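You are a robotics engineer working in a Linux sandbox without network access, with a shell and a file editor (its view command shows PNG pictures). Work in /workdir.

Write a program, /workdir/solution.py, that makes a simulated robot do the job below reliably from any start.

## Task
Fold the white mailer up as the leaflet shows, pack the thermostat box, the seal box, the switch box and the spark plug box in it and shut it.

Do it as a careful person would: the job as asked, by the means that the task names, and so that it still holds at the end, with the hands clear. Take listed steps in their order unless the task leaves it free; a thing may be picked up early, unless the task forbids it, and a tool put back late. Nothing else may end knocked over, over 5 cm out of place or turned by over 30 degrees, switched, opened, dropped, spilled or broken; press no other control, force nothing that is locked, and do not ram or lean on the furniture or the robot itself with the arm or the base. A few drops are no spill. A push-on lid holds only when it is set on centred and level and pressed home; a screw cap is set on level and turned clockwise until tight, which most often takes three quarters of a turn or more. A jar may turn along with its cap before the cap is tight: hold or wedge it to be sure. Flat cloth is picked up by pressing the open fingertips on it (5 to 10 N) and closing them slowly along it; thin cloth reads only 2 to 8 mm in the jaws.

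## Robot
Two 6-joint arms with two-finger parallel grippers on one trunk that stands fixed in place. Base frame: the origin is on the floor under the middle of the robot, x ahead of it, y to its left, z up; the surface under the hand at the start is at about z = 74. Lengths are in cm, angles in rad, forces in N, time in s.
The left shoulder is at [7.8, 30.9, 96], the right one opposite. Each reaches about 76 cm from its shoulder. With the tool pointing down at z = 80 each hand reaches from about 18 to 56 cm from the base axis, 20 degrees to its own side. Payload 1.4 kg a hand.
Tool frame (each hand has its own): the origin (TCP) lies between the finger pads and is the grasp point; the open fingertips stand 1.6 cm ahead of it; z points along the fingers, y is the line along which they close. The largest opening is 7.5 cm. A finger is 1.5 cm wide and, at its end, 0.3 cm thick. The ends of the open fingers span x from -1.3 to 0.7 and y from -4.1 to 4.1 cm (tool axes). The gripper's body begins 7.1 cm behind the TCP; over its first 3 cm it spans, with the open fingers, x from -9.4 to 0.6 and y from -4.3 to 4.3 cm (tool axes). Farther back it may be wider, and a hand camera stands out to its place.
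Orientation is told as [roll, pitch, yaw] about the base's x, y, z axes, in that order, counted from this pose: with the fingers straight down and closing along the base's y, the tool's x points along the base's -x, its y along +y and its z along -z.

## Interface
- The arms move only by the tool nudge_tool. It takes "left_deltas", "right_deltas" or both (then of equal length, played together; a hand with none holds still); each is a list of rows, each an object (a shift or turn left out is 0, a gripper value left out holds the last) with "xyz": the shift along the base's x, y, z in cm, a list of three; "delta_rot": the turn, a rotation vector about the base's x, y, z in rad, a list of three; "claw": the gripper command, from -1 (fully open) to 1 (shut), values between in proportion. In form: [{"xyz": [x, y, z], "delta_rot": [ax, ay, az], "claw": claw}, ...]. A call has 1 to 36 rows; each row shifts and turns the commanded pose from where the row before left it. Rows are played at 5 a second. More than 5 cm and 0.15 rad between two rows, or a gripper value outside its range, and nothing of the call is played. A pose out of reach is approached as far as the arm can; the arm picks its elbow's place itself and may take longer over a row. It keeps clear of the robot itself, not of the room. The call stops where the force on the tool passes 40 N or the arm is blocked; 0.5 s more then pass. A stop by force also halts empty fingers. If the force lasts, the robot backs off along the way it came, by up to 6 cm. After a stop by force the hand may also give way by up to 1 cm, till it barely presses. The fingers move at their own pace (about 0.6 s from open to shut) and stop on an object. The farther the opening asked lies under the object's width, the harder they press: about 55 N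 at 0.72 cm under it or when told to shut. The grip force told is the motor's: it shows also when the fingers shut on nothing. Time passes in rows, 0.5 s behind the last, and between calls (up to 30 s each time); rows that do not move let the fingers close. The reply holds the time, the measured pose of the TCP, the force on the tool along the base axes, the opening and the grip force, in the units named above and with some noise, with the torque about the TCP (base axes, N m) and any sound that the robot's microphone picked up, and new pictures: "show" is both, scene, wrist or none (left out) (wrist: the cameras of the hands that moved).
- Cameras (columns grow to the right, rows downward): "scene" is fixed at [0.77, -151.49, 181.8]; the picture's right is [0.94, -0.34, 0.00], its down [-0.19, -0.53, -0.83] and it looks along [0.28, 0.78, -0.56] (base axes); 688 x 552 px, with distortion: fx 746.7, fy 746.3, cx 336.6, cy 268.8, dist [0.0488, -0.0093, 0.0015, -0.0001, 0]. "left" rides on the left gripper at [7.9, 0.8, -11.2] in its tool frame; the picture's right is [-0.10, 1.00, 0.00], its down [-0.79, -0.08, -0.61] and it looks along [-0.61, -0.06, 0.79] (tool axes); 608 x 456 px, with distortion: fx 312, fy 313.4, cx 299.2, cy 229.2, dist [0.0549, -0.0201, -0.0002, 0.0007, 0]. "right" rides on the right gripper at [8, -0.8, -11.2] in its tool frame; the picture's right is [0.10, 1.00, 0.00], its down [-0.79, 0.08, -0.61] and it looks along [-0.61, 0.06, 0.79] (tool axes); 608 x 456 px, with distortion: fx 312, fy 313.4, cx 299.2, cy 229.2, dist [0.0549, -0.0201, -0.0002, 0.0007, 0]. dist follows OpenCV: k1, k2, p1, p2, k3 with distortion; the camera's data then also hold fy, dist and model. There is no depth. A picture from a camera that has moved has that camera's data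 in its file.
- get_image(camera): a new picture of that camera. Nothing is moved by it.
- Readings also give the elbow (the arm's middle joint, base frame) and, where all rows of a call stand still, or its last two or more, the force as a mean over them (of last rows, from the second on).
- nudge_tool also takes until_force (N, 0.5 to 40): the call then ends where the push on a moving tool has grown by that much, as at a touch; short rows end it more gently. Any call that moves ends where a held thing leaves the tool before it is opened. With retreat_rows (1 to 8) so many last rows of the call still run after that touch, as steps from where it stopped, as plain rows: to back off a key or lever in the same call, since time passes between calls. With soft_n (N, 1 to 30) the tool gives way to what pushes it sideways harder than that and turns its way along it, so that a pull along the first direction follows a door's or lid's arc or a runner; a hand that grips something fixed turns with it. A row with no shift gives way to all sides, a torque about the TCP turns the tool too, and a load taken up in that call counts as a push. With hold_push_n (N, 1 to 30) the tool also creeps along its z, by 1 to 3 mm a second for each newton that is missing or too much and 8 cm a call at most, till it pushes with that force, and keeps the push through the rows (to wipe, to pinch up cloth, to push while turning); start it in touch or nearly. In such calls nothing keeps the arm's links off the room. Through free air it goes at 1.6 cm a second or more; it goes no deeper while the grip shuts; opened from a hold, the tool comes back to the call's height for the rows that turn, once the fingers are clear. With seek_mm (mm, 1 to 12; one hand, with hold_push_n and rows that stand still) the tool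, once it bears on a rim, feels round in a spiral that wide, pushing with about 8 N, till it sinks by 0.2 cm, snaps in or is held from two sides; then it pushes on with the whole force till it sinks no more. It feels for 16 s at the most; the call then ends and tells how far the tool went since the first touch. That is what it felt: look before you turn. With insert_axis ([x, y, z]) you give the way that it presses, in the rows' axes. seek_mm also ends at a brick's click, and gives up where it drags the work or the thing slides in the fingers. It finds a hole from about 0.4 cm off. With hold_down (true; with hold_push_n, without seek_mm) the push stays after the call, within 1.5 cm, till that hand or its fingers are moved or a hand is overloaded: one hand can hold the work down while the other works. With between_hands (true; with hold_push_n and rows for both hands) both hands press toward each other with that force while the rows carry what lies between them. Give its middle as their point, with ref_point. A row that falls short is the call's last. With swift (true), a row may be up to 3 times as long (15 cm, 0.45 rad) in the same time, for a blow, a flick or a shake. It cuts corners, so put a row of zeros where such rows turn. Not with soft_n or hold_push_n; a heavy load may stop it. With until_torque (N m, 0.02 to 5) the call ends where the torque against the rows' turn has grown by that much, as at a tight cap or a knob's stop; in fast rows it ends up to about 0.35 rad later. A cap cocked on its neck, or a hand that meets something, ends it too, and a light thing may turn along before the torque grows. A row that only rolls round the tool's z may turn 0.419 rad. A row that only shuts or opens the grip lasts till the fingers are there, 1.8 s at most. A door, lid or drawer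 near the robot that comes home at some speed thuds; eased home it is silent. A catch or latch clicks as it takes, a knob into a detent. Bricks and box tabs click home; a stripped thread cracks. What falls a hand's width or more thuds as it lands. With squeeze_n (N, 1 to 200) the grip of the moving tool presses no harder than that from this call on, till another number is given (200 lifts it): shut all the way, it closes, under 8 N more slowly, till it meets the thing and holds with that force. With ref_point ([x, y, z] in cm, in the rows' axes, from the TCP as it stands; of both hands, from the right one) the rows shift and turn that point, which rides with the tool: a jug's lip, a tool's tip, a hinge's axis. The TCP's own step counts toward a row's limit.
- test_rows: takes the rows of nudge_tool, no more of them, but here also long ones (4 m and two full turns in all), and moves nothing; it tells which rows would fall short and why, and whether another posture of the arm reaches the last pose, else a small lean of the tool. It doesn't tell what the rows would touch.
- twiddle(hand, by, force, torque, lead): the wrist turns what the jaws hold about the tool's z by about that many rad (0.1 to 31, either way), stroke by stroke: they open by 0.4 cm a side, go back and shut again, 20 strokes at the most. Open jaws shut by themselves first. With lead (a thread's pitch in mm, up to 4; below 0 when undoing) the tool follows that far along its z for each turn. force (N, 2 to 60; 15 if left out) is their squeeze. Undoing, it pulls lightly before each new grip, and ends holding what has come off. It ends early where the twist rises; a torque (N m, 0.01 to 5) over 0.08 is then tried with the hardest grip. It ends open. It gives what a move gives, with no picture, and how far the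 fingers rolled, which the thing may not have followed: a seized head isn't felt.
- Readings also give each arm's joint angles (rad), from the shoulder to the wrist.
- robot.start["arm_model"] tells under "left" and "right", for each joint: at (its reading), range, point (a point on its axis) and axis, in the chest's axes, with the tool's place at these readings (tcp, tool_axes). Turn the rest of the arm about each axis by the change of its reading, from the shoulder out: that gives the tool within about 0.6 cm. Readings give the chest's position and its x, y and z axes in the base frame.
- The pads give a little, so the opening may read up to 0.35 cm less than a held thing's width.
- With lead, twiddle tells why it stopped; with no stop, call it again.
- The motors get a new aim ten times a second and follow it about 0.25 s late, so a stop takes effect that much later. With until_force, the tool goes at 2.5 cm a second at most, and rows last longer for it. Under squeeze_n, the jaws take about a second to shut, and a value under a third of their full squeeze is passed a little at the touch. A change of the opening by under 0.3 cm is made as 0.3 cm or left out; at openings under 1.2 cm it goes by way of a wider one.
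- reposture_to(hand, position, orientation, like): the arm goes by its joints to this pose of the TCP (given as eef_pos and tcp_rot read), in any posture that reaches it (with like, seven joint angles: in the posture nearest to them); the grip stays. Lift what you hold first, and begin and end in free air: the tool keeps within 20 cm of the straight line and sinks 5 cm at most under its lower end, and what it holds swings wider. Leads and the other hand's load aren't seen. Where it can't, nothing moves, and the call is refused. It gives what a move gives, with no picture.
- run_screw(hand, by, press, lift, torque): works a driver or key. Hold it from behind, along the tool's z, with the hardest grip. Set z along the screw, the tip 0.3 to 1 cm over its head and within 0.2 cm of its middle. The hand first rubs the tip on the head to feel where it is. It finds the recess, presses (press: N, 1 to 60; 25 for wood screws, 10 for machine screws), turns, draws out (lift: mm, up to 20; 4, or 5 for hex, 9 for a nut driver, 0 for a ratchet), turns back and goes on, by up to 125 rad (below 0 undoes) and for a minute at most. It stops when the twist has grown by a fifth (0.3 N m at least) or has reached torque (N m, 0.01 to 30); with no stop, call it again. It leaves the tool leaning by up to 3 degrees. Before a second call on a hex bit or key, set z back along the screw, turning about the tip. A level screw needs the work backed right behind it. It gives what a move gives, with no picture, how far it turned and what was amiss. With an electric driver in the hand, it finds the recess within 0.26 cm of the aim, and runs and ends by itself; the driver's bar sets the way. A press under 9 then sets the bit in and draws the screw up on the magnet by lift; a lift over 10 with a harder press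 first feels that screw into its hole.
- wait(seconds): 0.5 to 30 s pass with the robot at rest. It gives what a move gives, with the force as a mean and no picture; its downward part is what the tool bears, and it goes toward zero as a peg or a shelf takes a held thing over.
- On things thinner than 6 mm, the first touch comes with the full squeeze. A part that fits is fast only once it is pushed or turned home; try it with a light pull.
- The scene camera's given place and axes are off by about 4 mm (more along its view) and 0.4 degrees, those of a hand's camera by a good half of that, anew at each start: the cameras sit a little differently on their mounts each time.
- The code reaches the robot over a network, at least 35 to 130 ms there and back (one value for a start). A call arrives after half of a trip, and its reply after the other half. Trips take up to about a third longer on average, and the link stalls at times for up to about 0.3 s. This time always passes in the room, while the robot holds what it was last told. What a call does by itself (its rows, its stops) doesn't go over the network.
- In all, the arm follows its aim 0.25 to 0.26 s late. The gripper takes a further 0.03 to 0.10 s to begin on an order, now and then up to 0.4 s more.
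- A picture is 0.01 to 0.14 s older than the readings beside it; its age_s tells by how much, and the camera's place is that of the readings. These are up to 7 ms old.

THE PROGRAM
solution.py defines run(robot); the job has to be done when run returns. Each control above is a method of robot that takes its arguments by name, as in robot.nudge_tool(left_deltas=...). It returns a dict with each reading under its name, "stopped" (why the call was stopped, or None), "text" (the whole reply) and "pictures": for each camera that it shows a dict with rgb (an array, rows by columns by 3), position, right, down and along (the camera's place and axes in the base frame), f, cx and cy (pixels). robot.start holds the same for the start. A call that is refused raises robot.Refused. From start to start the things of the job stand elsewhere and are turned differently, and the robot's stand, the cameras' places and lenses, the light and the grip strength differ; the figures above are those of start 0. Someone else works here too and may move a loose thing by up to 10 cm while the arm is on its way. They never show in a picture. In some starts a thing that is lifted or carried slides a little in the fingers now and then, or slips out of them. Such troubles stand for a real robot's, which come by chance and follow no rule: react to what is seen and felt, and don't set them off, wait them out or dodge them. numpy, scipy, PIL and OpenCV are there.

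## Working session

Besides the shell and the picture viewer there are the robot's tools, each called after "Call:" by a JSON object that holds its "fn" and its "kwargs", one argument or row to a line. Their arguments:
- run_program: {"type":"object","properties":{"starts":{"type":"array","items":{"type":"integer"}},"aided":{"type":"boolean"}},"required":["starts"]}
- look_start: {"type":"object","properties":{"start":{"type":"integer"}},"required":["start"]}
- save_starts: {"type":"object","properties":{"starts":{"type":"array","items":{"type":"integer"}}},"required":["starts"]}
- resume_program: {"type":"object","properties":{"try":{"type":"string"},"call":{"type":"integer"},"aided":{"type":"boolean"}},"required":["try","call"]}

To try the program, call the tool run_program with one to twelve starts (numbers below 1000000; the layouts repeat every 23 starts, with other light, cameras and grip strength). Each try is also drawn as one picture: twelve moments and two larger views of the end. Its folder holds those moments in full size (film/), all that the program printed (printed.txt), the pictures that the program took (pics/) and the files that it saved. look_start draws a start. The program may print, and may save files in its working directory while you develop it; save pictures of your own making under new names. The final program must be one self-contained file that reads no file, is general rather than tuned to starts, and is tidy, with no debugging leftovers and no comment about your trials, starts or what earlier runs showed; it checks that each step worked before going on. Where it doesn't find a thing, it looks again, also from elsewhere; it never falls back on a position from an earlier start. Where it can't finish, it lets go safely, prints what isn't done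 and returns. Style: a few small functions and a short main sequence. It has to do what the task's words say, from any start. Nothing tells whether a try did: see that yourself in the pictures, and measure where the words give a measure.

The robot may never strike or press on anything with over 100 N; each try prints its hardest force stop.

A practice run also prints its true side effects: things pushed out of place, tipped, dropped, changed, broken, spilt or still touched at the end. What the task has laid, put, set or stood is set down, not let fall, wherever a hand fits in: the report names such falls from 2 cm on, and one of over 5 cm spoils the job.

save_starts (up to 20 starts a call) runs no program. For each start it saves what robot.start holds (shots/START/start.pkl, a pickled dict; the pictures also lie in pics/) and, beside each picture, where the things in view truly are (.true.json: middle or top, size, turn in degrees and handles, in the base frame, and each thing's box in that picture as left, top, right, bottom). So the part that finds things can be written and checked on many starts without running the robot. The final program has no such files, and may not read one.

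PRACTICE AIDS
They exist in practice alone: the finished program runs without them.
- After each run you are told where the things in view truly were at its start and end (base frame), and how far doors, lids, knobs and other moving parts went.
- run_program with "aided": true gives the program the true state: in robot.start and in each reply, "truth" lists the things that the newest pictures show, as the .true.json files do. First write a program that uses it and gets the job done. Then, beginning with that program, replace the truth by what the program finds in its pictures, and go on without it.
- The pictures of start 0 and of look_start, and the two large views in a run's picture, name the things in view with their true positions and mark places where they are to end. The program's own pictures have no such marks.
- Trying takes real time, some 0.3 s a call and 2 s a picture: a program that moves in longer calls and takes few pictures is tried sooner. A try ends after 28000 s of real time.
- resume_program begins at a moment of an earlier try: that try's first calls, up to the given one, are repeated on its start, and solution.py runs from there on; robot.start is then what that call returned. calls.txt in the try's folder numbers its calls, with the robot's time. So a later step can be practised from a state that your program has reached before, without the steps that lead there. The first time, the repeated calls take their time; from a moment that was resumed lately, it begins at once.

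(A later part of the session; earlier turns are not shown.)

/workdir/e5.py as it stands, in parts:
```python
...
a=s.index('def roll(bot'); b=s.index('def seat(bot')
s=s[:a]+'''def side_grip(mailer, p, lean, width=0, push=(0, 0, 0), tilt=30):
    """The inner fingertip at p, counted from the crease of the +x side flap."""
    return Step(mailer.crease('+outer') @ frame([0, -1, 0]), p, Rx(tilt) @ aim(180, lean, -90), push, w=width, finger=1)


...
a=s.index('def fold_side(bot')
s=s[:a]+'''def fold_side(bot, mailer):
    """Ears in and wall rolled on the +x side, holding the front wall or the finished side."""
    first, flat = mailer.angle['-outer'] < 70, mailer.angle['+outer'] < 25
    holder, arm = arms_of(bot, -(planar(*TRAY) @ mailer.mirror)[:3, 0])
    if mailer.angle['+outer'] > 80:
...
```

View /tmp/a.png

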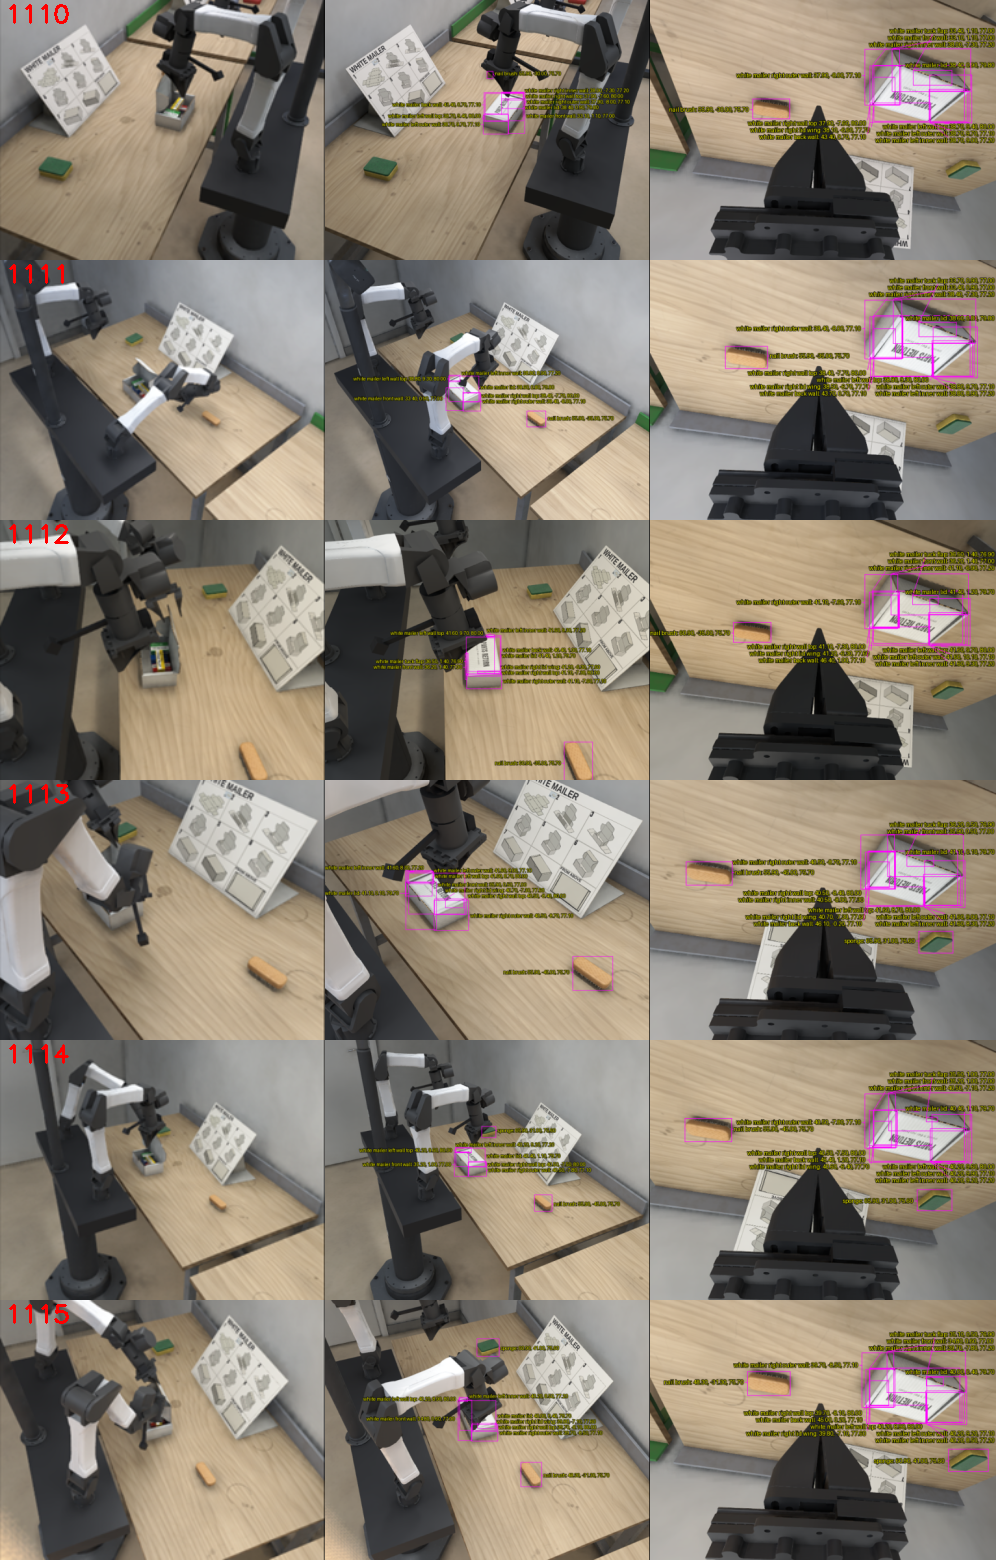

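Call:
{"fn": "run_program", "kwargs": {
  "starts": [1116,1117,1118,1119,1120,1121]
}}

```text
start 1116: the program ran to its end; ended at 1017 s after 628 calls; force stops 0; side effects: none; picture: runs/083_start1116/film.png
truly, at the start (base frame, cm): white mailer middle [53.1, -1.7, 74.1], turned 42.0 degrees; thermostat box middle [55.0, 26.3, 75.3], turned -40.0 degrees; white mailer inside top [52.8, -1.4, 74.3], turned 42.0 degrees; seal box middle [55.7, 48.8, 74.9], turned -167.0 degrees; switch box middle [40.4, -31.0, 75.3], turned 99.0 degrees; spark plug box middle [57.4, -30.2, 75.1], turned -3.0 degrees; white mailer left inner wall middle [39.7, -13.9, 74.1], turned to -0.0 degrees (shut 90.0, open 0.0); white mailer left wall top middle [42.0, -11.8, 74.1], turned to -0.0 degrees (shut 90.0, open 0.0); white mailer left back ear middle [39.8, -3.1, 74.1], turned to 0.0 degrees (shut 90.0, open 0.0); white mailer left outer wall middle [44.4, -9.6, 74.1], turned to -0.0 degrees (shut 90.0, open 0.0); white mailer left lid wing middle [35.1, 3.5, 74.1], turned to 0.0 degrees (shut 90.0, open 0.0); white mailer left front ear middle [50.5, -14.7, 74.1], turned to -0.0 degrees (shut 90.0, open 0.0); white mailer back wall middle [47.6, 4.3, 74.1], turned to -0.0 degrees (shut 90.0, open 0.0); white mailer lid middle [42.3, 10.1, 74.1], turned to -0.0 degrees (shut 90.0, open 0.0); white mailer front wall middle [58.5, -7.6, 74.1], turned to 0.0 degrees (shut 90.0, open 0.0); white mailer tuck flap middle [37.2, 15.7, 74.1], turned to -0.0 degrees (shut 90.0, open 0.0)
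truly, at the end (base frame, cm): white mailer left wall top middle [39.3, 11.6, 80.0], turned to 80.5 degrees (shut 90.0, open 0.0); white mailer right wall top middle [40.3, -5.4, 80.0], turned to 85.1 degrees (shut 90.0, open 0.0); white mailer left outer wall middle [39.3, 11.9, 77.1], turned to 89.6 degrees (shut 90.0, open 0.0); white mailer left inner wall middle [39.3, 11.2, 77.2], turned to 98.7 degrees (shut 90.0, open 0.0); white mailer left lid wing middle [39.5, 10.5, 77.6], turned to 98.8 degrees (shut 90.0, open 0.0); white mailer right outer wall middle [40.3, -5.8, 77.1], turned to 89.5 degrees (shut 90.0, open 0.0); white mailer right inner wall middle [40.3, -5.0, 77.2], turned to 94.1 degrees (shut 90.0, open 0.0); white mailer right lid wing middle [40.3, -4.4, 77.6], turned to 95.1 degrees (shut 90.0, open 0.0); white mailer lid middle [39.8, 3.1, 79.7], turned to 91.5 degrees (shut 90.0, open 0.0); white mailer front wall middle [34.6, 2.8, 77.0], turned to 89.2 degrees (shut 90.0, open 0.0); white mailer tuck flap middle [34.9, 2.8, 76.9], turned to 88.1 degrees (shut 90.0, open 0.0); white mailer back wall middle [44.9, 3.4, 77.1], turned to 91.2 degrees (shut 90.0, open 0.0); nail brush middle [60.9, -40.0, 75.7], turned -85.0 degrees
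truly, parts that move: white mailer left inner wall turns from 90 (shut) to 0 (open) degrees: -0 at the start, -0 to 110 on the way, 98.7 at the end; white mailer left wall top turns from 90 (shut) to 0 (open) degrees: -0 at the start, -0 to 93.8 on the way, 80.5 at the end; white mailer left back ear turns from 90 (shut) to 0 (open) degrees: 0 at the start, -50.6 to 150 on the way, 89.5 at the end; white mailer left outer wall turns from 90 (shut) to 0 (open) degrees: -0 at the start, -0 to 90 on the way, 89.6 at the end; white mailer left lid wing turns from 90 (shut) to 0 (open) degrees: 0 at the start, 0 to 169.8 on the way, 98.8 at the end; white mailer left front ear turns from 90 (shut) to 0 (open) degrees: -0 at the start, -28.4 to 159.1 on the way, 89.4 at the end; white mailer back wall turns from 90 (shut) to 0 (open) degrees: -0 at the start, -0 to 152.7 on the way, 91.2 at the end; white mailer lid turns from 90 (shut) to 0 (open) degrees: -0 at the start, -11.4 to 91.5 on the way, 91.5 at the end

start 1117: the program ran to its end; ended at 943 s after 569 calls; force stops 0; side effects: none; picture: runs/083_start1117/film.png
truly, at the start (base frame, cm): white mailer middle [52.5, -5.0, 74.1], turned 65.0 degrees; thermostat box middle [40.0, 34.9, 75.3], turned 136.0 degrees; white mailer inside top [52.1, -4.8, 74.3], turned 65.0 degrees; seal box middle [53.4, 38.0, 74.9], turned -106.0 degrees; switch box middle [44.2, -42.3, 75.3], turned 80.0 degrees; spark plug box middle [34.1, -43.7, 75.1], turned 144.0 degrees; white mailer left inner wall middle [45.0, -21.5, 74.1], turned to -0.0 degrees (shut 90.0, open 0.0); white mailer left back ear middle [40.8, -11.5, 74.1], turned to 0.0 degrees (shut 90.0, open 0.0); white mailer left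 wall top middle [46.3, -18.6, 74.1], turned to -0.0 degrees (shut 90.0, open 0.0); white mailer left lid wing middle [33.9, -7.3, 74.1], turned to 0.0 degrees (shut 90.0, open 0.0); white mailer left outer wall middle [47.6, -15.7, 74.1], turned to -0.0 degrees (shut 90.0, open 0.0); white mailer tuck flap middle [31.1, 4.7, 74.1], turned to -0.0 degrees (shut 90.0, open 0.0); white mailer left front ear middle [55.2, -18.1, 74.1], turned to -0.0 degrees (shut 90.0, open 0.0); white mailer lid middle [38.0, 1.6, 74.1], turned to -0.0 degrees (shut 90.0, open 0.0); white mailer right lid wing middle [42.0, 10.5, 74.1], turned to 0.0 degrees (shut 90.0, open 0.0); white mailer back wall middle [45.1, -1.7, 74.1], turned to -0.0 degrees (shut 90.0, open 0.0)
truly, at the end (base frame, cm): white mailer left wall top middle [42.1, 10.1, 80.0], turned to 81.1 degrees (shut 90.0, open 0.0); white mailer right wall top middle [42.2, -6.9, 80.0], turned to 81.5 degrees (shut 90.0, open 0.0); white mailer left outer wall middle [42.1, 10.5, 77.1], turned to 89.6 degrees (shut 90.0, open 0.0); white mailer left inner wall middle [42.1, 9.8, 77.2], turned to 98.1 degrees (shut 90.0, open 0.0); white mailer left lid wing middle [42.2, 9.0, 77.6], turned to 99.6 degrees (shut 90.0, open 0.0); white mailer right outer wall middle [42.2, -7.2, 77.1], turned to 89.6 degrees (shut 90.0, open 0.0); white mailer right inner wall middle [42.2, -6.5, 77.2], turned to 97.7 degrees (shut 90.0, open 0.0); white mailer right lid wing middle [42.3, -5.8, 77.6], turned to 97.0 degrees (shut 90.0, open 0.0); white mailer lid middle [42.2, 1.6, 79.7], turned to 91.5 degrees (shut 90.0, open 0.0); white mailer front wall middle [37.0, 1.6, 77.0], turned to 89.3 degrees (shut 90.0, open 0.0); white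 mailer tuck flap middle [37.3, 1.6, 76.9], turned to 88.0 degrees (shut 90.0, open 0.0); white mailer back wall middle [47.2, 1.6, 77.1], turned to 91.2 degrees (shut 90.0, open 0.0); nail brush middle [55.9, -45.0, 75.7], turned -85.0 degrees; sponge middle [65.9, 31.0, 75.6]
truly, parts that move: white mailer left inner wall turns from 90 (shut) to 0 (open) degrees: -0 at the start, -0 to 110 on the way, 98.1 at the end; white mailer left back ear turns from 90 (shut) to 0 (open) degrees: 0 at the start, -38.7 to 153.8 on the way, 89.5 at the end; white mailer left wall top turns from 90 (shut) to 0 (open) degrees: -0 at the start, -0 to 98 on the way, 81.1 at the end; white mailer left lid wing turns from 90 (shut) to 0 (open) degrees: 0 at the start, -1.6 to 172 on the way, 99.6 at the end; white mailer left outer wall turns from 90 (shut) to 0 (open) degrees: -0 at the start, -0 to 90 on the way, 89.6 at the end; white mailer tuck flap turns from 90 (shut) to 0 (open) degrees: -0 at the start, -0 to 116.3 on the way, 88 at the end; white mailer left front ear turns from 90 (shut) to 0 (open) degrees: -0 at the start, -18 to 157.7 on the way, 89.4 at the end; white mailer lid turns from 90 (shut) to 0 (open) degrees: -0 at the start, -7.5 to 91.5 on the way, 91.5 at the end

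start 1118: the program ran to its end; ended at 887 s after 567 calls; force stops 0; side effects: none; picture: runs/083_start1118/film.png
truly, at the start (base frame, cm): white mailer middle [49.8, 8.1, 74.1], turned 179.0 degrees; thermostat box middle [64.9, 26.3, 75.3], turned -122.0 degrees; white mailer inside top [49.7, 7.7, 74.3], turned 179.0 degrees; seal box middle [46.7, 40.5, 74.9], turned 47.0 degrees; switch box middle [53.3, -39.1, 75.3], turned -143.0 degrees; spark plug box middle [57.4, -27.2, 75.1], turned -175.0 degrees; white mailer right front ear middle [39.2, 16.3, 74.1], turned to -0.0 degrees (shut 90.0, open 0.0); white mailer right outer wall middle [38.0, 8.4, 74.1], turned to -0.0 degrees (shut 90.0, open 0.0); white mailer front wall middle [50.0, 16.2, 74.1], turned to 0.0 degrees (shut 90.0, open 0.0); white mailer right wall top middle [34.8, 8.5, 74.1], turned to -0.0 degrees (shut 90.0, open 0.0); white mailer right inner wall middle [31.6, 8.6, 74.1], turned to -0.0 degrees (shut 90.0, open 0.0); white mailer right back ear middle [38.8, 0.5, 74.1], turned to 0.0 degrees (shut 90.0, open 0.0); white mailer left front ear middle [60.7, 15.8, 74.1], turned to -0.0 degrees (shut 90.0, open 0.0); white mailer back wall middle [49.6, 0.1, 74.1], turned to -0.0 degrees (shut 90.0, open 0.0); white mailer left outer wall middle [61.5, 7.8, 74.1], turned to -0.0 degrees (shut 90.0, open 0.0); white mailer right lid wing middle [39.6, -7.6, 74.1], turned to 0.0 degrees (shut 90.0, open 0.0)
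truly, at the end (base frame, cm): white mailer left wall top middle [38.7, 9.3, 80.0], turned to 84.3 degrees (shut 90.0, open 0.0); white mailer right wall top middle [38.3, -7.8, 80.0], turned to 80.4 degrees (shut 90.0, open 0.0); white mailer left outer wall middle [38.7, 9.6, 77.1], turned to 89.5 degrees (shut 90.0, open 0.0); white mailer left lid wing middle [38.8, 8.2, 77.6], turned to 96.2 degrees (shut 90.0, open 0.0); white mailer left inner wall middle [38.7, 8.9, 77.2], turned to 94.9 degrees (shut 90.0, open 0.0); white mailer right outer wall middle [38.3, -8.1, 77.1], turned to 89.6 degrees (shut 90.0, open 0.0); white mailer right inner wall middle [38.3, -7.4, 77.2], turned to 98.7 degrees (shut 90.0, open 0.0); white mailer right lid wing middle [38.5, -6.8, 77.6], turned to 95.8 degrees (shut 90.0, open 0.0); white mailer lid middle [38.6, 0.7, 79.7], turned to 91.2 degrees (shut 90.0, open 0.0); white mailer front wall middle [33.4, 0.9, 77.0], turned to 89.3 degrees (shut 90.0, open 0.0); white mailer tuck flap middle [33.7, 0.8, 77.0], turned to 88.4 degrees (shut 90.0, open 0.0); white mailer back wall middle [43.6, 0.6, 77.1], turned to 91.2 degrees (shut 90.0, open 0.0)
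truly, parts that move: white mailer right front ear turns from 90 (shut) to 0 (open) degrees: -0 at the start, -18.1 to 164 on the way, 89.5 at the end; white mailer right outer wall turns from 90 (shut) to 0 (open) degrees: -0 at the start, -0.3 to 90.3 on the way, 89.6 at the end; white mailer front wall turns from 90 (shut) to 0 (open) degrees: 0 at the start, 0 to 143 on the way, 89.3 at the end; white mailer right wall top turns from 90 (shut) to 0 (open) degrees: -0 at the start, -0 to 98.2 on the way, 80.4 at the end; white mailer right inner wall turns from 90 (shut) to 0 (open) degrees: -0 at the start, -0 to 106.4 on the way, 98.7 at the end; white mailer right back ear turns from 90 (shut) to 0 (open) degrees: 0 at the start, -56 to 152.8 on the way, 89.5 at the end; white mailer left front ear turns from 90 (shut) to 0 (open) degrees: -0 at the start, -18.1 to 153.7 on the way, 89.4 at the end; white mailer back wall turns from 90 (shut) to 0 (open) degrees: -0 at the start, -0 to 154.2 on the way, 91.2 at the end

start 1119: the program ran to its end; ended at 971 s after 604 calls; force stops 0; side effects: none; picture: runs/083_start1119/film.png
truly, at the start (base frame, cm): white mailer middle [42.2, 12.2, 74.1], turned -156.0 degrees; thermostat box middle [40.5, 48.2, 75.3], turned -108.0 degrees; white mailer inside top [42.4, 11.8, 74.3], turned -156.0 degrees; seal box middle [38.9, 37.2, 74.9], turned -101.0 degrees; switch box middle [34.5, -24.8, 75.3], turned -8.0 degrees; spark plug box middle [31.8, -14.1, 75.1], turned 59.0 degrees; white mailer right inner wall middle [25.7, 4.8, 74.1], turned to -0.0 degrees (shut 90.0, open 0.0); white mailer right wall top middle [28.5, 6.1, 74.1], turned to -0.0 degrees (shut 90.0, open 0.0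); white mailer right back ear middle [35.6, 0.6, 74.1], turned to 0.0 degrees (shut 90.0, open 0.0); white mailer right outer wall middle [31.5, 7.4, 74.1], turned to -0.0 degrees (shut 90.0, open 0.0); white mailer right lid wing middle [39.8, -6.4, 74.1], turned to 0.0 degrees (shut 90.0, open 0.0); white mailer front wall middle [39.0, 19.5, 74.1], turned to 0.0 degrees (shut 90.0, open 0.0); white mailer right front ear middle [29.2, 15.0, 74.1], turned to -0.0 degrees (shut 90.0, open 0.0); white mailer left front ear middle [48.9, 23.8, 74.1], turned to -0.0 degrees (shut 90.0, open 0.0); white mailer back wall middle [45.5, 4.8, 74.1], turned to -0.0 degrees (shut 90.0, open 0.0); white mailer lid middle [48.7, -2.4, 74.1], turned to -0.0 degrees (shut 90.0, open 0.0)
truly, at the end (base frame, cm): white mailer left wall top middle [38.7, 8.0, 80.0], turned to 82.4 degrees (shut 90.0, open 0.0); white mailer right wall top middle [38.1, -9.0, 80.0], turned to 83.0 degrees (shut 90.0, open 0.0); white mailer left outer wall middle [38.7, 8.4, 77.1], turned to 89.6 degrees (shut 90.0, open 0.0); white mailer left inner wall middle [38.7, 7.7, 77.2], turned to 96.8 degrees (shut 90.0, open 0.0); white mailer left lid wing middle [38.7, 7.0, 77.7], turned to 96.5 degrees (shut 90.0, open 0.0); white mailer right outer wall middle [38.1, -9.3, 77.1], turned to 89.6 degrees (shut 90.0, open 0.0); white mailer right inner wall middle [38.1, -8.6, 77.2], turned to 96.2 degrees (shut 90.0, open 0.0); white mailer right lid wing middle [38.3, -7.9, 77.7], turned to 96.4 degrees (shut 90.0, open 0.0); nail brush middle [49.4, -27.6, 75.7], turned -85.0 degrees; white mailer lid middle [38.4, -0.5, 79.7], turned to 91.1 degrees (shut 90.0, open 0.0); white mailer front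 wall middle [33.2, -0.3, 77.0], turned to 89.2 degrees (shut 90.0, open 0.0); white mailer tuck flap middle [33.5, -0.3, 77.0], turned to 88.5 degrees (shut 90.0, open 0.0); white mailer back wall middle [43.5, -0.6, 77.1], turned to 91.3 degrees (shut 90.0, open 0.0)
truly, parts that move: white mailer right inner wall turns from 90 (shut) to 0 (open) degrees: -0 at the start, -0 to 110.8 on the way, 96.2 at the end; white mailer right wall top turns from 90 (shut) to 0 (open) degrees: -0 at the start, -0 to 98.2 on the way, 83 at the end; white mailer right back ear turns from 90 (shut) to 0 (open) degrees: 0 at the start, -52.3 to 150.7 on the way, 89.5 at the end; white mailer right outer wall turns from 90 (shut) to 0 (open) degrees: -0 at the start, -0 to 90.4 on the way, 89.6 at the end; white mailer right lid wing turns from 90 (shut) to 0 (open) degrees: 0 at the start, -0.3 to 167.2 on the way, 96.4 at the end; white mailer front wall turns from 90 (shut) to 0 (open) degrees: 0 at the start, 0 to 140.9 on the way, 89.2 at the end; white mailer right front ear turns from 90 (shut) to 0 (open) degrees: -0 at the start, -0.6 to 159.6 on the way, 89.5 at the end; white mailer left front ear turns from 90 (shut) to 0 (open) degrees: -0 at the start, -12.8 to 155.4 on the way, 89.4 at the end

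start 1120: the program ran to its end; ended at 909 s after 537 calls; force stops 0; side effects: none; picture: runs/083_start1120/film.png
truly, at the start (base frame, cm): white mailer middle [43.0, -8.0, 74.1], turned 102.0 degrees; thermostat box middle [42.5, 22.8, 75.3], turned 147.0 degrees; white mailer inside top [42.6, -8.1, 74.3], turned 102.0 degrees; seal box middle [31.0, 32.6, 74.9], turned 50.0 degrees; switch box middle [40.0, -44.2, 75.3], turned -175.0 degrees; spark plug box middle [32.3, -35.6, 75.1], turned 177.0 degrees; white mailer right back ear middle [33.1, 0.9, 74.1], turned to 0.0 degrees (shut 90.0, open 0.0); white mailer left back ear middle [37.5, -20.1, 74.1], turned to 0.0 degrees (shut 90.0, open 0.0); white mailer left lid wing middle [29.4, -20.9, 74.1], turned to 0.0 degrees (shut 90.0, open 0.0); white mailer right inner wall middle [39.4, 9.7, 74.1], turned to -0.0 degrees (shut 90.0, open 0.0); white mailer right wall top middle [40.0, 6.7, 74.1], turned to -0.0 degrees (shut 90.0, open 0.0); white mailer right outer wall middle [40.7, 3.5, 74.1], turned to -0.0 degrees (shut 90.0, open 0.0); white mailer right lid wing middle [25.4, -1.7, 74.1], turned to 0.0 degrees (shut 90.0, open 0.0); white mailer left inner wall middle [46.7, -25.8, 74.1], turned to -0.0 degrees (shut 90.0, open 0.0); white mailer left wall top middle [46.1, -22.7, 74.1], turned to -0.0 degrees (shut 90.0, open 0.0); white mailer left outer wall middle [45.4, -19.5, 74.1], turned to -0.0 degrees (shut 90.0, open 0.0)
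truly, at the end (base frame, cm): white mailer left wall top middle [40.7, 10.1, 80.0], turned to 82.6 degrees (shut 90.0, open 0.0); white mailer right wall top middle [40.5, -6.9, 80.0], turned to 83.5 degrees (shut 90.0, open 0.0); white mailer left outer wall middle [40.7, 10.5, 77.1], turned to 89.6 degrees (shut 90.0, open 0.0); white mailer left inner wall middle [40.7, 9.8, 77.2], turned to 96.7 degrees (shut 90.0, open 0.0); white mailer left lid wing middle [40.8, 9.0, 77.6], turned to 98.3 degrees (shut 90.0, open 0.0); white mailer right outer wall middle [40.5, -7.2, 77.1], turned to 89.6 degrees (shut 90.0, open 0.0); white mailer right inner wall middle [40.5, -6.5, 77.2], turned to 95.8 degrees (shut 90.0, open 0.0); white mailer right lid wing middle [40.7, -6.0, 77.6], turned to 93.6 degrees (shut 90.0, open 0.0); white mailer lid middle [40.6, 1.6, 79.7], turned to 91.5 degrees (shut 90.0, open 0.0); white mailer front wall middle [35.4, 1.7, 77.0], turned to 89.2 degrees (shut 90.0, open 0.0); white mailer tuck flap middle [35.7, 1.7, 76.9], turned to 88.1 degrees (shut 90.0, open 0.0); white mailer back wall middle [45.7, 1.6, 77.1], turned to 91.2 degrees (shut 90.0, open 0.0); nail brush middle [50.9, -45.0, 75.7], turned -85.0 degrees; sponge middle [60.9, 31.0, 75.6]
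truly, parts that move: white mailer right back ear turns from 90 (shut) to 0 (open) degrees: 0 at the start, -53.6 to 150 on the way, 89.5 at the end; white mailer left back ear turns from 90 (shut) to 0 (open) degrees: 0 at the start, -53.6 to 140.8 on the way, 89.5 at the end; white mailer left lid wing turns from 90 (shut) to 0 (open) degrees: 0 at the start, 0 to 170 on the way, 98.3 at the end; white mailer right inner wall turns from 90 (shut) to 0 (open) degrees: -0 at the start, -0 to 111.2 on the way, 95.8 at the end; white mailer right wall top turns from 90 (shut) to 0 (open) degrees: -0 at the start, -0 to 98.2 on the way, 83.5 at the end; white mailer right outer wall turns from 90 (shut) to 0 (open) degrees: -0 at the start, -0 to 90.2 on the way, 89.6 at the end; white mailer right lid wing turns from 90 (shut) to 0 (open) degrees: 0 at the start, 0 to 163.5 on the way, 93.6 at the end; white mailer left inner wall turns from 90 (shut) to 0 (open) degrees: -0 at the start, -0 to 110.4 on the way, 96.7 at the end

start 1121: the program ran to its end; ended at 899 s after 539 calls; force stops 0; side effects: none; picture: runs/083_start1121/film.png
truly, at the start (base frame, cm): white mailer middle [44.0, 3.5, 74.1], turned 34.0 degrees; thermostat box middle [47.0, 42.7, 75.3], turned 179.0 degrees; white mailer inside top [43.8, 3.8, 74.3], turned 34.0 degrees; seal box middle [52.2, 29.8, 74.9], turned -32.0 degrees; switch box middle [42.8, -40.0, 75.3], turned 122.0 degrees; spark plug box middle [46.9, -26.7, 75.1], turned 97.0 degrees; white mailer left inner wall middle [29.0, -6.7, 74.1], turned to -0.0 degrees (shut 90.0, open 0.0); white mailer left wall top middle [31.6, -4.9, 74.1], turned to -0.0 degrees (shut 90.0, open 0.0); white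 mailer left front ear middle [39.6, -9.1, 74.1], turned to -0.0 degrees (shut 90.0, open 0.0); white mailer left outer wall middle [34.3, -3.1, 74.1], turned to -0.0 degrees (shut 90.0, open 0.0); white mailer left lid wing middle [26.9, 11.2, 74.1], turned to 0.0 degrees (shut 90.0, open 0.0); white mailer lid middle [35.0, 16.7, 74.1], turned to -0.0 degrees (shut 90.0, open 0.0); white mailer left back ear middle [30.7, 4.0, 74.1], turned to 0.0 degrees (shut 90.0, open 0.0); white mailer back wall middle [39.4, 10.2, 74.1], turned to -0.0 degrees (shut 90.0, open 0.0); white mailer tuck flap middle [30.8, 22.9, 74.1], turned to -0.0 degrees (shut 90.0, open 0.0); white mailer front wall middle [48.5, -3.1, 74.1], turned to 0.0 degrees (shut 90.0, open 0.0)
truly, at the end (base frame, cm): white mailer left wall top middle [40.6, 10.3, 80.0], turned to 81.5 degrees (shut 90.0, open 0.0); white mailer right wall top middle [40.7, -6.7, 80.0], turned to 80.6 degrees (shut 90.0, open 0.0); white mailer left outer wall middle [40.6, 10.6, 77.1], turned to 89.6 degrees (shut 90.0, open 0.0); white mailer right outer wall middle [40.7, -7.1, 77.1], turned to 89.6 degrees (shut 90.0, open 0.0); white mailer left inner wall middle [40.6, 9.9, 77.2], turned to 97.8 degrees (shut 90.0, open 0.0); white mailer left lid wing middle [40.7, 9.2, 77.6], turned to 96.8 degrees (shut 90.0, open 0.0); white mailer right inner wall middle [40.7, -6.3, 77.2], turned to 98.6 degrees (shut 90.0, open 0.0); white mailer right lid wing middle [40.8, -5.6, 77.6], turned to 96.9 degrees (shut 90.0, open 0.0); white mailer lid middle [40.7, 1.8, 79.7], turned to 91.2 degrees (shut 90.0, open 0.0); white mailer front wall middle [35.5, 1.8, 77.0], turned to 89.3 degrees (shut 90.0, open 0.0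); white mailer tuck flap middle [35.8, 1.8, 77.0], turned to 88.3 degrees (shut 90.0, open 0.0); white mailer back wall middle [45.7, 1.8, 77.1], turned to 91.2 degrees (shut 90.0, open 0.0); nail brush middle [60.9, -35.0, 75.7], turned -85.0 degrees
truly, parts that move: white mailer left inner wall turns from 90 (shut) to 0 (open) degrees: -0 at the start, -0 to 110.7 on the way, 97.8 at the end; white mailer left wall top turns from 90 (shut) to 0 (open) degrees: -0 at the start, -0 to 98.2 on the way, 81.5 at the end; white mailer left front ear turns from 90 (shut) to 0 (open) degrees: -0 at the start, -17.3 to 152.8 on the way, 89.4 at the end; white mailer left outer wall turns from 90 (shut) to 0 (open) degrees: -0 at the start, -0 to 90 on the way, 89.6 at the end; white mailer left lid wing turns from 90 (shut) to 0 (open) degrees: 0 at the start, -0.8 to 168.8 on the way, 96.8 at the end; white mailer lid turns from 90 (shut) to 0 (open) degrees: -0 at the start, -8.5 to 91.4 on the way, 91.2 at the end; white mailer left back ear turns from 90 (shut) to 0 (open) degrees: 0 at the start, -41.6 to 152.3 on the way, 89.5 at the end; white mailer back wall turns from 90 (shut) to 0 (open) degrees: -0 at the start, -0 to 150.2 on the way, 91.2 at the end
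```

```bash
cd /workdir && wc -c runs/083_start*/printed.txt | tail -1; python3 ends.py 083; cat ends.py; cat replay.py | head -40 | cut -c1-200
```

```text
0 total
import cv2,glob,sys,numpy as np
rows=[]
for f in sorted(glob.glob('runs/%s_*/film.png'%sys.argv[1])):
    if f.split('start')[1].split('/')[0] in sys.argv[2:]: continue
    im=cv2.imread(f)
    a=cv2.resize(im[400:600,675:925],(325,260));b=cv2.resize(im[600:,70:570],(325,260),interpolation=cv2.INTER_AREA);c=cv2.resize(im[600:,693:1226],(346,260),interpolation=cv2.INTER_AREA)
    r=np.hstack([a,b,c]);cv2.putText(r,f.split('start')[1].split('/')[0],(5,22),0,.8,(0,0,255),2);rows.append(r)
cv2.imwrite('/tmp/a.png',np.vstack(rows))
import sys,pickle,glob,cv2,json,os
import numpy as np
from prog import *
np.set_printoptions(precision=2,suppress=True,linewidth=200)
def records(run):
    out=[]
    with open(run+'/views.pkl','rb') as f:
        while True:
            try: out.append(pickle.load(f))
            except EOFError: return out
def start_of(run): return pickle.load(open(sorted(glob.glob(run+'/ck*.pkl'))[0],'rb'))['start']
def rgb_of(run,r,recs):
    files=sorted(f for f in glob.glob(run+'/pics/*.png') if not f.endswith('scene.png') and not os.path.basename(f).startswith('000'))
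    files=files[-len(recs):]
    return cv2.imread(files[[x['n'] for x in recs].index(r['n'])])[:,:,::-1].copy()
def setup(run):
    st=start_of(run);arms=[Arm(st,n) for n in ('left','right')];return arms,Mailer(arms),records(run)
def view_of(run,r,recs,arms,M=None):
    if M is not None:
        M.__dict__.update(pickle.loads(pickle.dumps(r['mailer'])));M.adopt(M.state)
    a=arms[r['arm']=='right'];a.q=r['q'];a.backlash=r['backlash'];rgb=rgb_of(run,r,recs)
    if a.table_tint is None:
        a.table_tint=next((x['arms'][r['arm']=='right'].get('table_tint') for x in [pickle.load(open(sorted(glob.glob(run+'/ck*.pkl'))[-1],'rb'))]))
        if a.table_tint is None: r0=next(x for x in recs if x['arm']==r['arm']);a.q=r0['q'];View(a,dict(r0['cam'],rgb=rgb_of(run,r0,recs)));a.q=r['q']
    v=View(a,dict(r['cam'],rgb=rgb));v.rgb=rgb;return v
def draw(v,M,boxes=()):
    im=v.rgb[:,:,::-1].copy();v.locate(v.arm.errors)
    for f in M.faces(M.place,v.eye)+[f for b in boxes for f in b.faces(b.place)]:
        P=np.vstack([np.linspace(a,b,6) for a,b in zip(f,np.roll(f,-1,0))])
        cv2.polylines(im,[np.int32(v.pixels(P)*8)],True,(0,0,255),1,cv2.LINE_AA,3)
    return im
if __name__=='__main__':
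    run=glob.glob('runs/'+sys.argv[1]+'*')[0];arms,M,recs=setup(run);ims=[]
    for n in map(int,sys.argv[2].split(',')):
        r=next(x for x in recs if x['n']==n);v=view_of(run,r,recs,arms,M);ok=M.update(v);im=draw(v,M)
        cv2.putText(im,'%d %s'%(n,ok),(5,20),0,.7,(0,255,255),2);ims.append(im)
        if 'CARD' in os.environ: ims.append(cv2.cvtColor(np.uint8(np.nan_to_num(np.clip(getattr(v,os.environ['CARD']),0,1)*255,nan=90)),cv2.COLOR_GRAY2BGR))
    k=2 if len(ims)<=4 else 3
    ims+=[ims[0]*0]*(-len(ims)%k);cv2.imwrite('/tmp/a.png',np.vstack([np.hstack(ims[i:i+k]) for i in range(0,len(ims),k)]))
```

View /tmp/a.png

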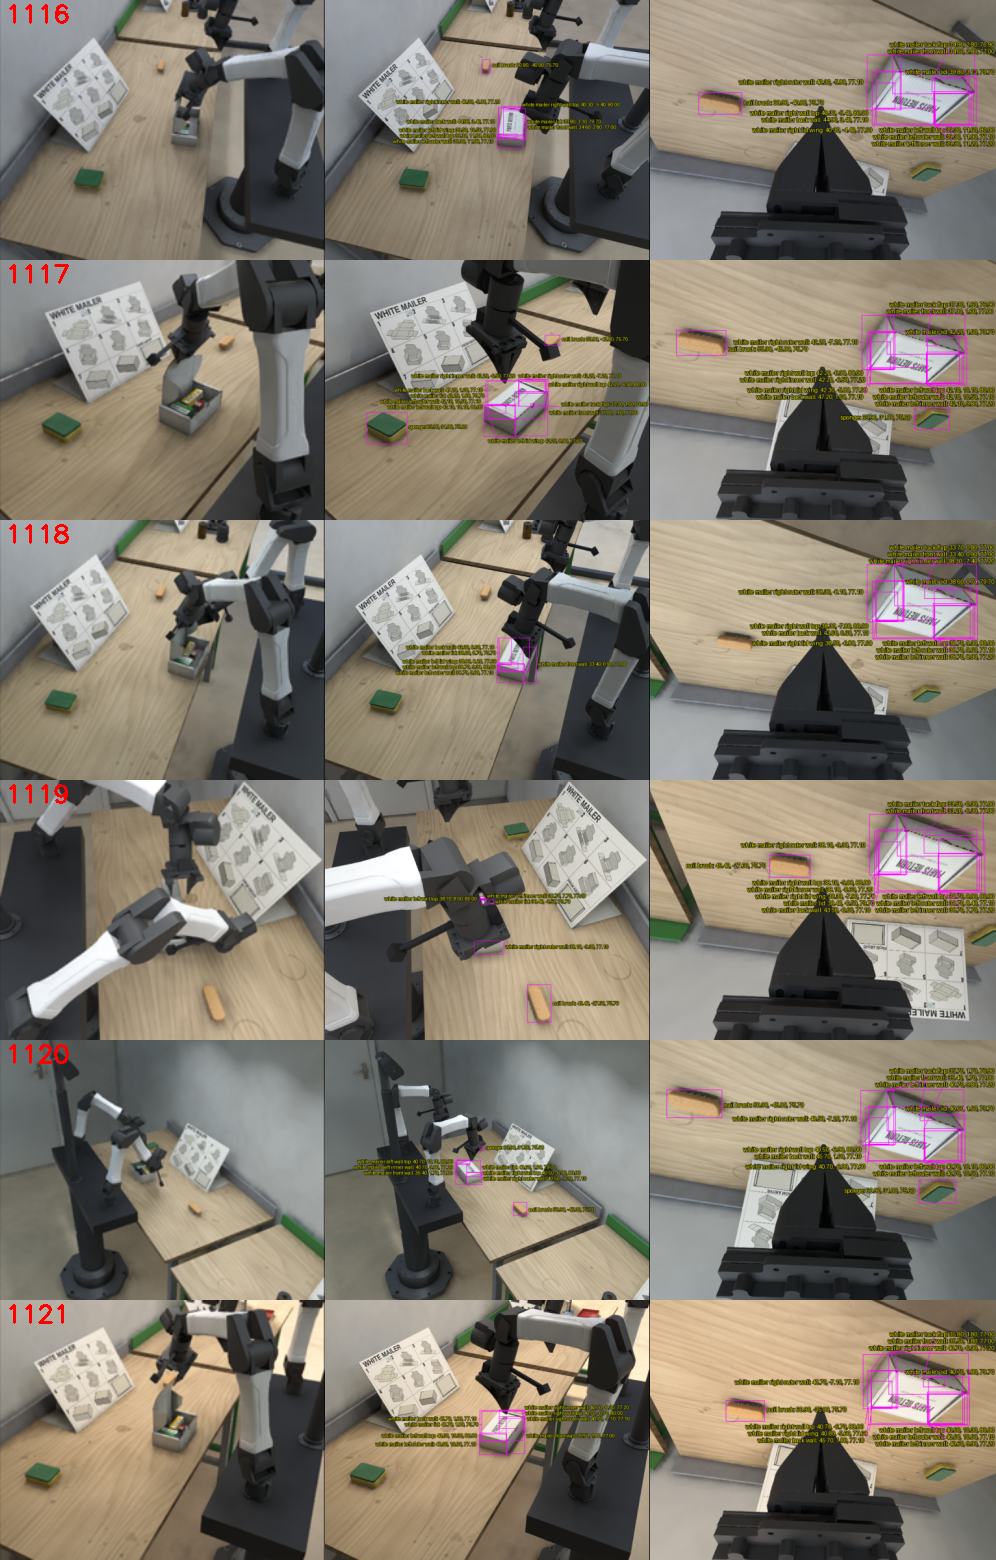

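```bash
cd /workdir && for d in runs/08[23]_start*; do echo "$d: $(grep reposture $d/calls.txt | awk '{printf "%s(%ds) ",$1,$2}')"; done; ls runs/082_start1110/pics | grep png | tail -12 | tr '\n' ' '; cat pv.py | cut -c1-200
cat > inside.py <<'E'
import cv2,glob,sys,os,numpy as np
ims=[]
for d in sorted(sum([glob.glob('runs/%s_start*'%r) for r in sys.argv[1:]],[])):
    fs=sorted(glob.glob(d+'/pics/*_right.png'),key=lambda f:int(os.path.basename(f).split('_')[0]))
    im=cv2.imread(fs[-2])[30:230,330:608];im=cv2.resize(im,None,fx=1.15,fy=1.15)
    cv2.putText(im,d.split('start')[1],(5,22),0,.7,(0,0,255),2);ims.append(im)
ims+=[ims[0]*0]*(-len(ims)%4)
cv2.imwrite('/tmp/a.png',np.vstack([np.hstack(ims[i:i+4]) for i in range(0,len(ims),4)]))
E
python3 inside.py 082 083
```

```text
runs/082_start1110: 403(629s) 404(630s) 635(985s) 636(986s) 
runs/082_start1111: 588(975s) 589(976s) 641(1062s) 642(1063s) 
runs/082_start1112: 602(998s) 603(999s) 
runs/082_start1113: 604(945s) 605(946s) 
runs/082_start1114: 214(312s) 215(313s) 646(1028s) 647(1029s) 
runs/082_start1115: 275(458s) 276(459s) 438(706s) 439(707s) 596(954s) 597(955s) 
runs/083_start1116: 461(743s) 462(744s) 624(1012s) 625(1013s) 
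runs/083_start1117: 565(938s) 566(939s) 
runs/083_start1118: 563(882s) 564(883s) 
runs/083_start1119: 543(879s) 544(880s) 600(966s) 601(967s) 
runs/083_start1120: 
runs/083_start1121: 535(894s) 536(895s) 
607_left.png 608_right.png 610_left.png 615_right.png 632_left.png 633_right.png 635_left.png 649_left.png 650_right.png 654_left.png 694_left.png 695_right.png import sys,glob,cv2,os,numpy as np
run='runs/'+sys.argv[1]
ns=[int(l.split()[0]) for l in open(run+'/calls.txt') if 'get_image' in l]
files=sorted(f for f in glob.glob(run+'/pics/*.png') if not f.endswith('scene.png') and not os.path.basename(f).startswith('000'))[-len(ns):]
ims=[]
for n in map(int,sys.argv[2].split(',')):
    im=cv2.imread(files[ns.index(n)])[:340];cv2.putText(im,'%d %s'%(n,files[ns.index(n)][-9:-4]),(5,330),0,.7,(0,255,255),2);ims.append(im)
k=2
ims+=[ims[0]*0]*(-len(ims)%k);cv2.imwrite('/tmp/a.png',np.vstack([np.hstack(ims[i:i+k]) for i in range(0,len(ims),k)]))
```

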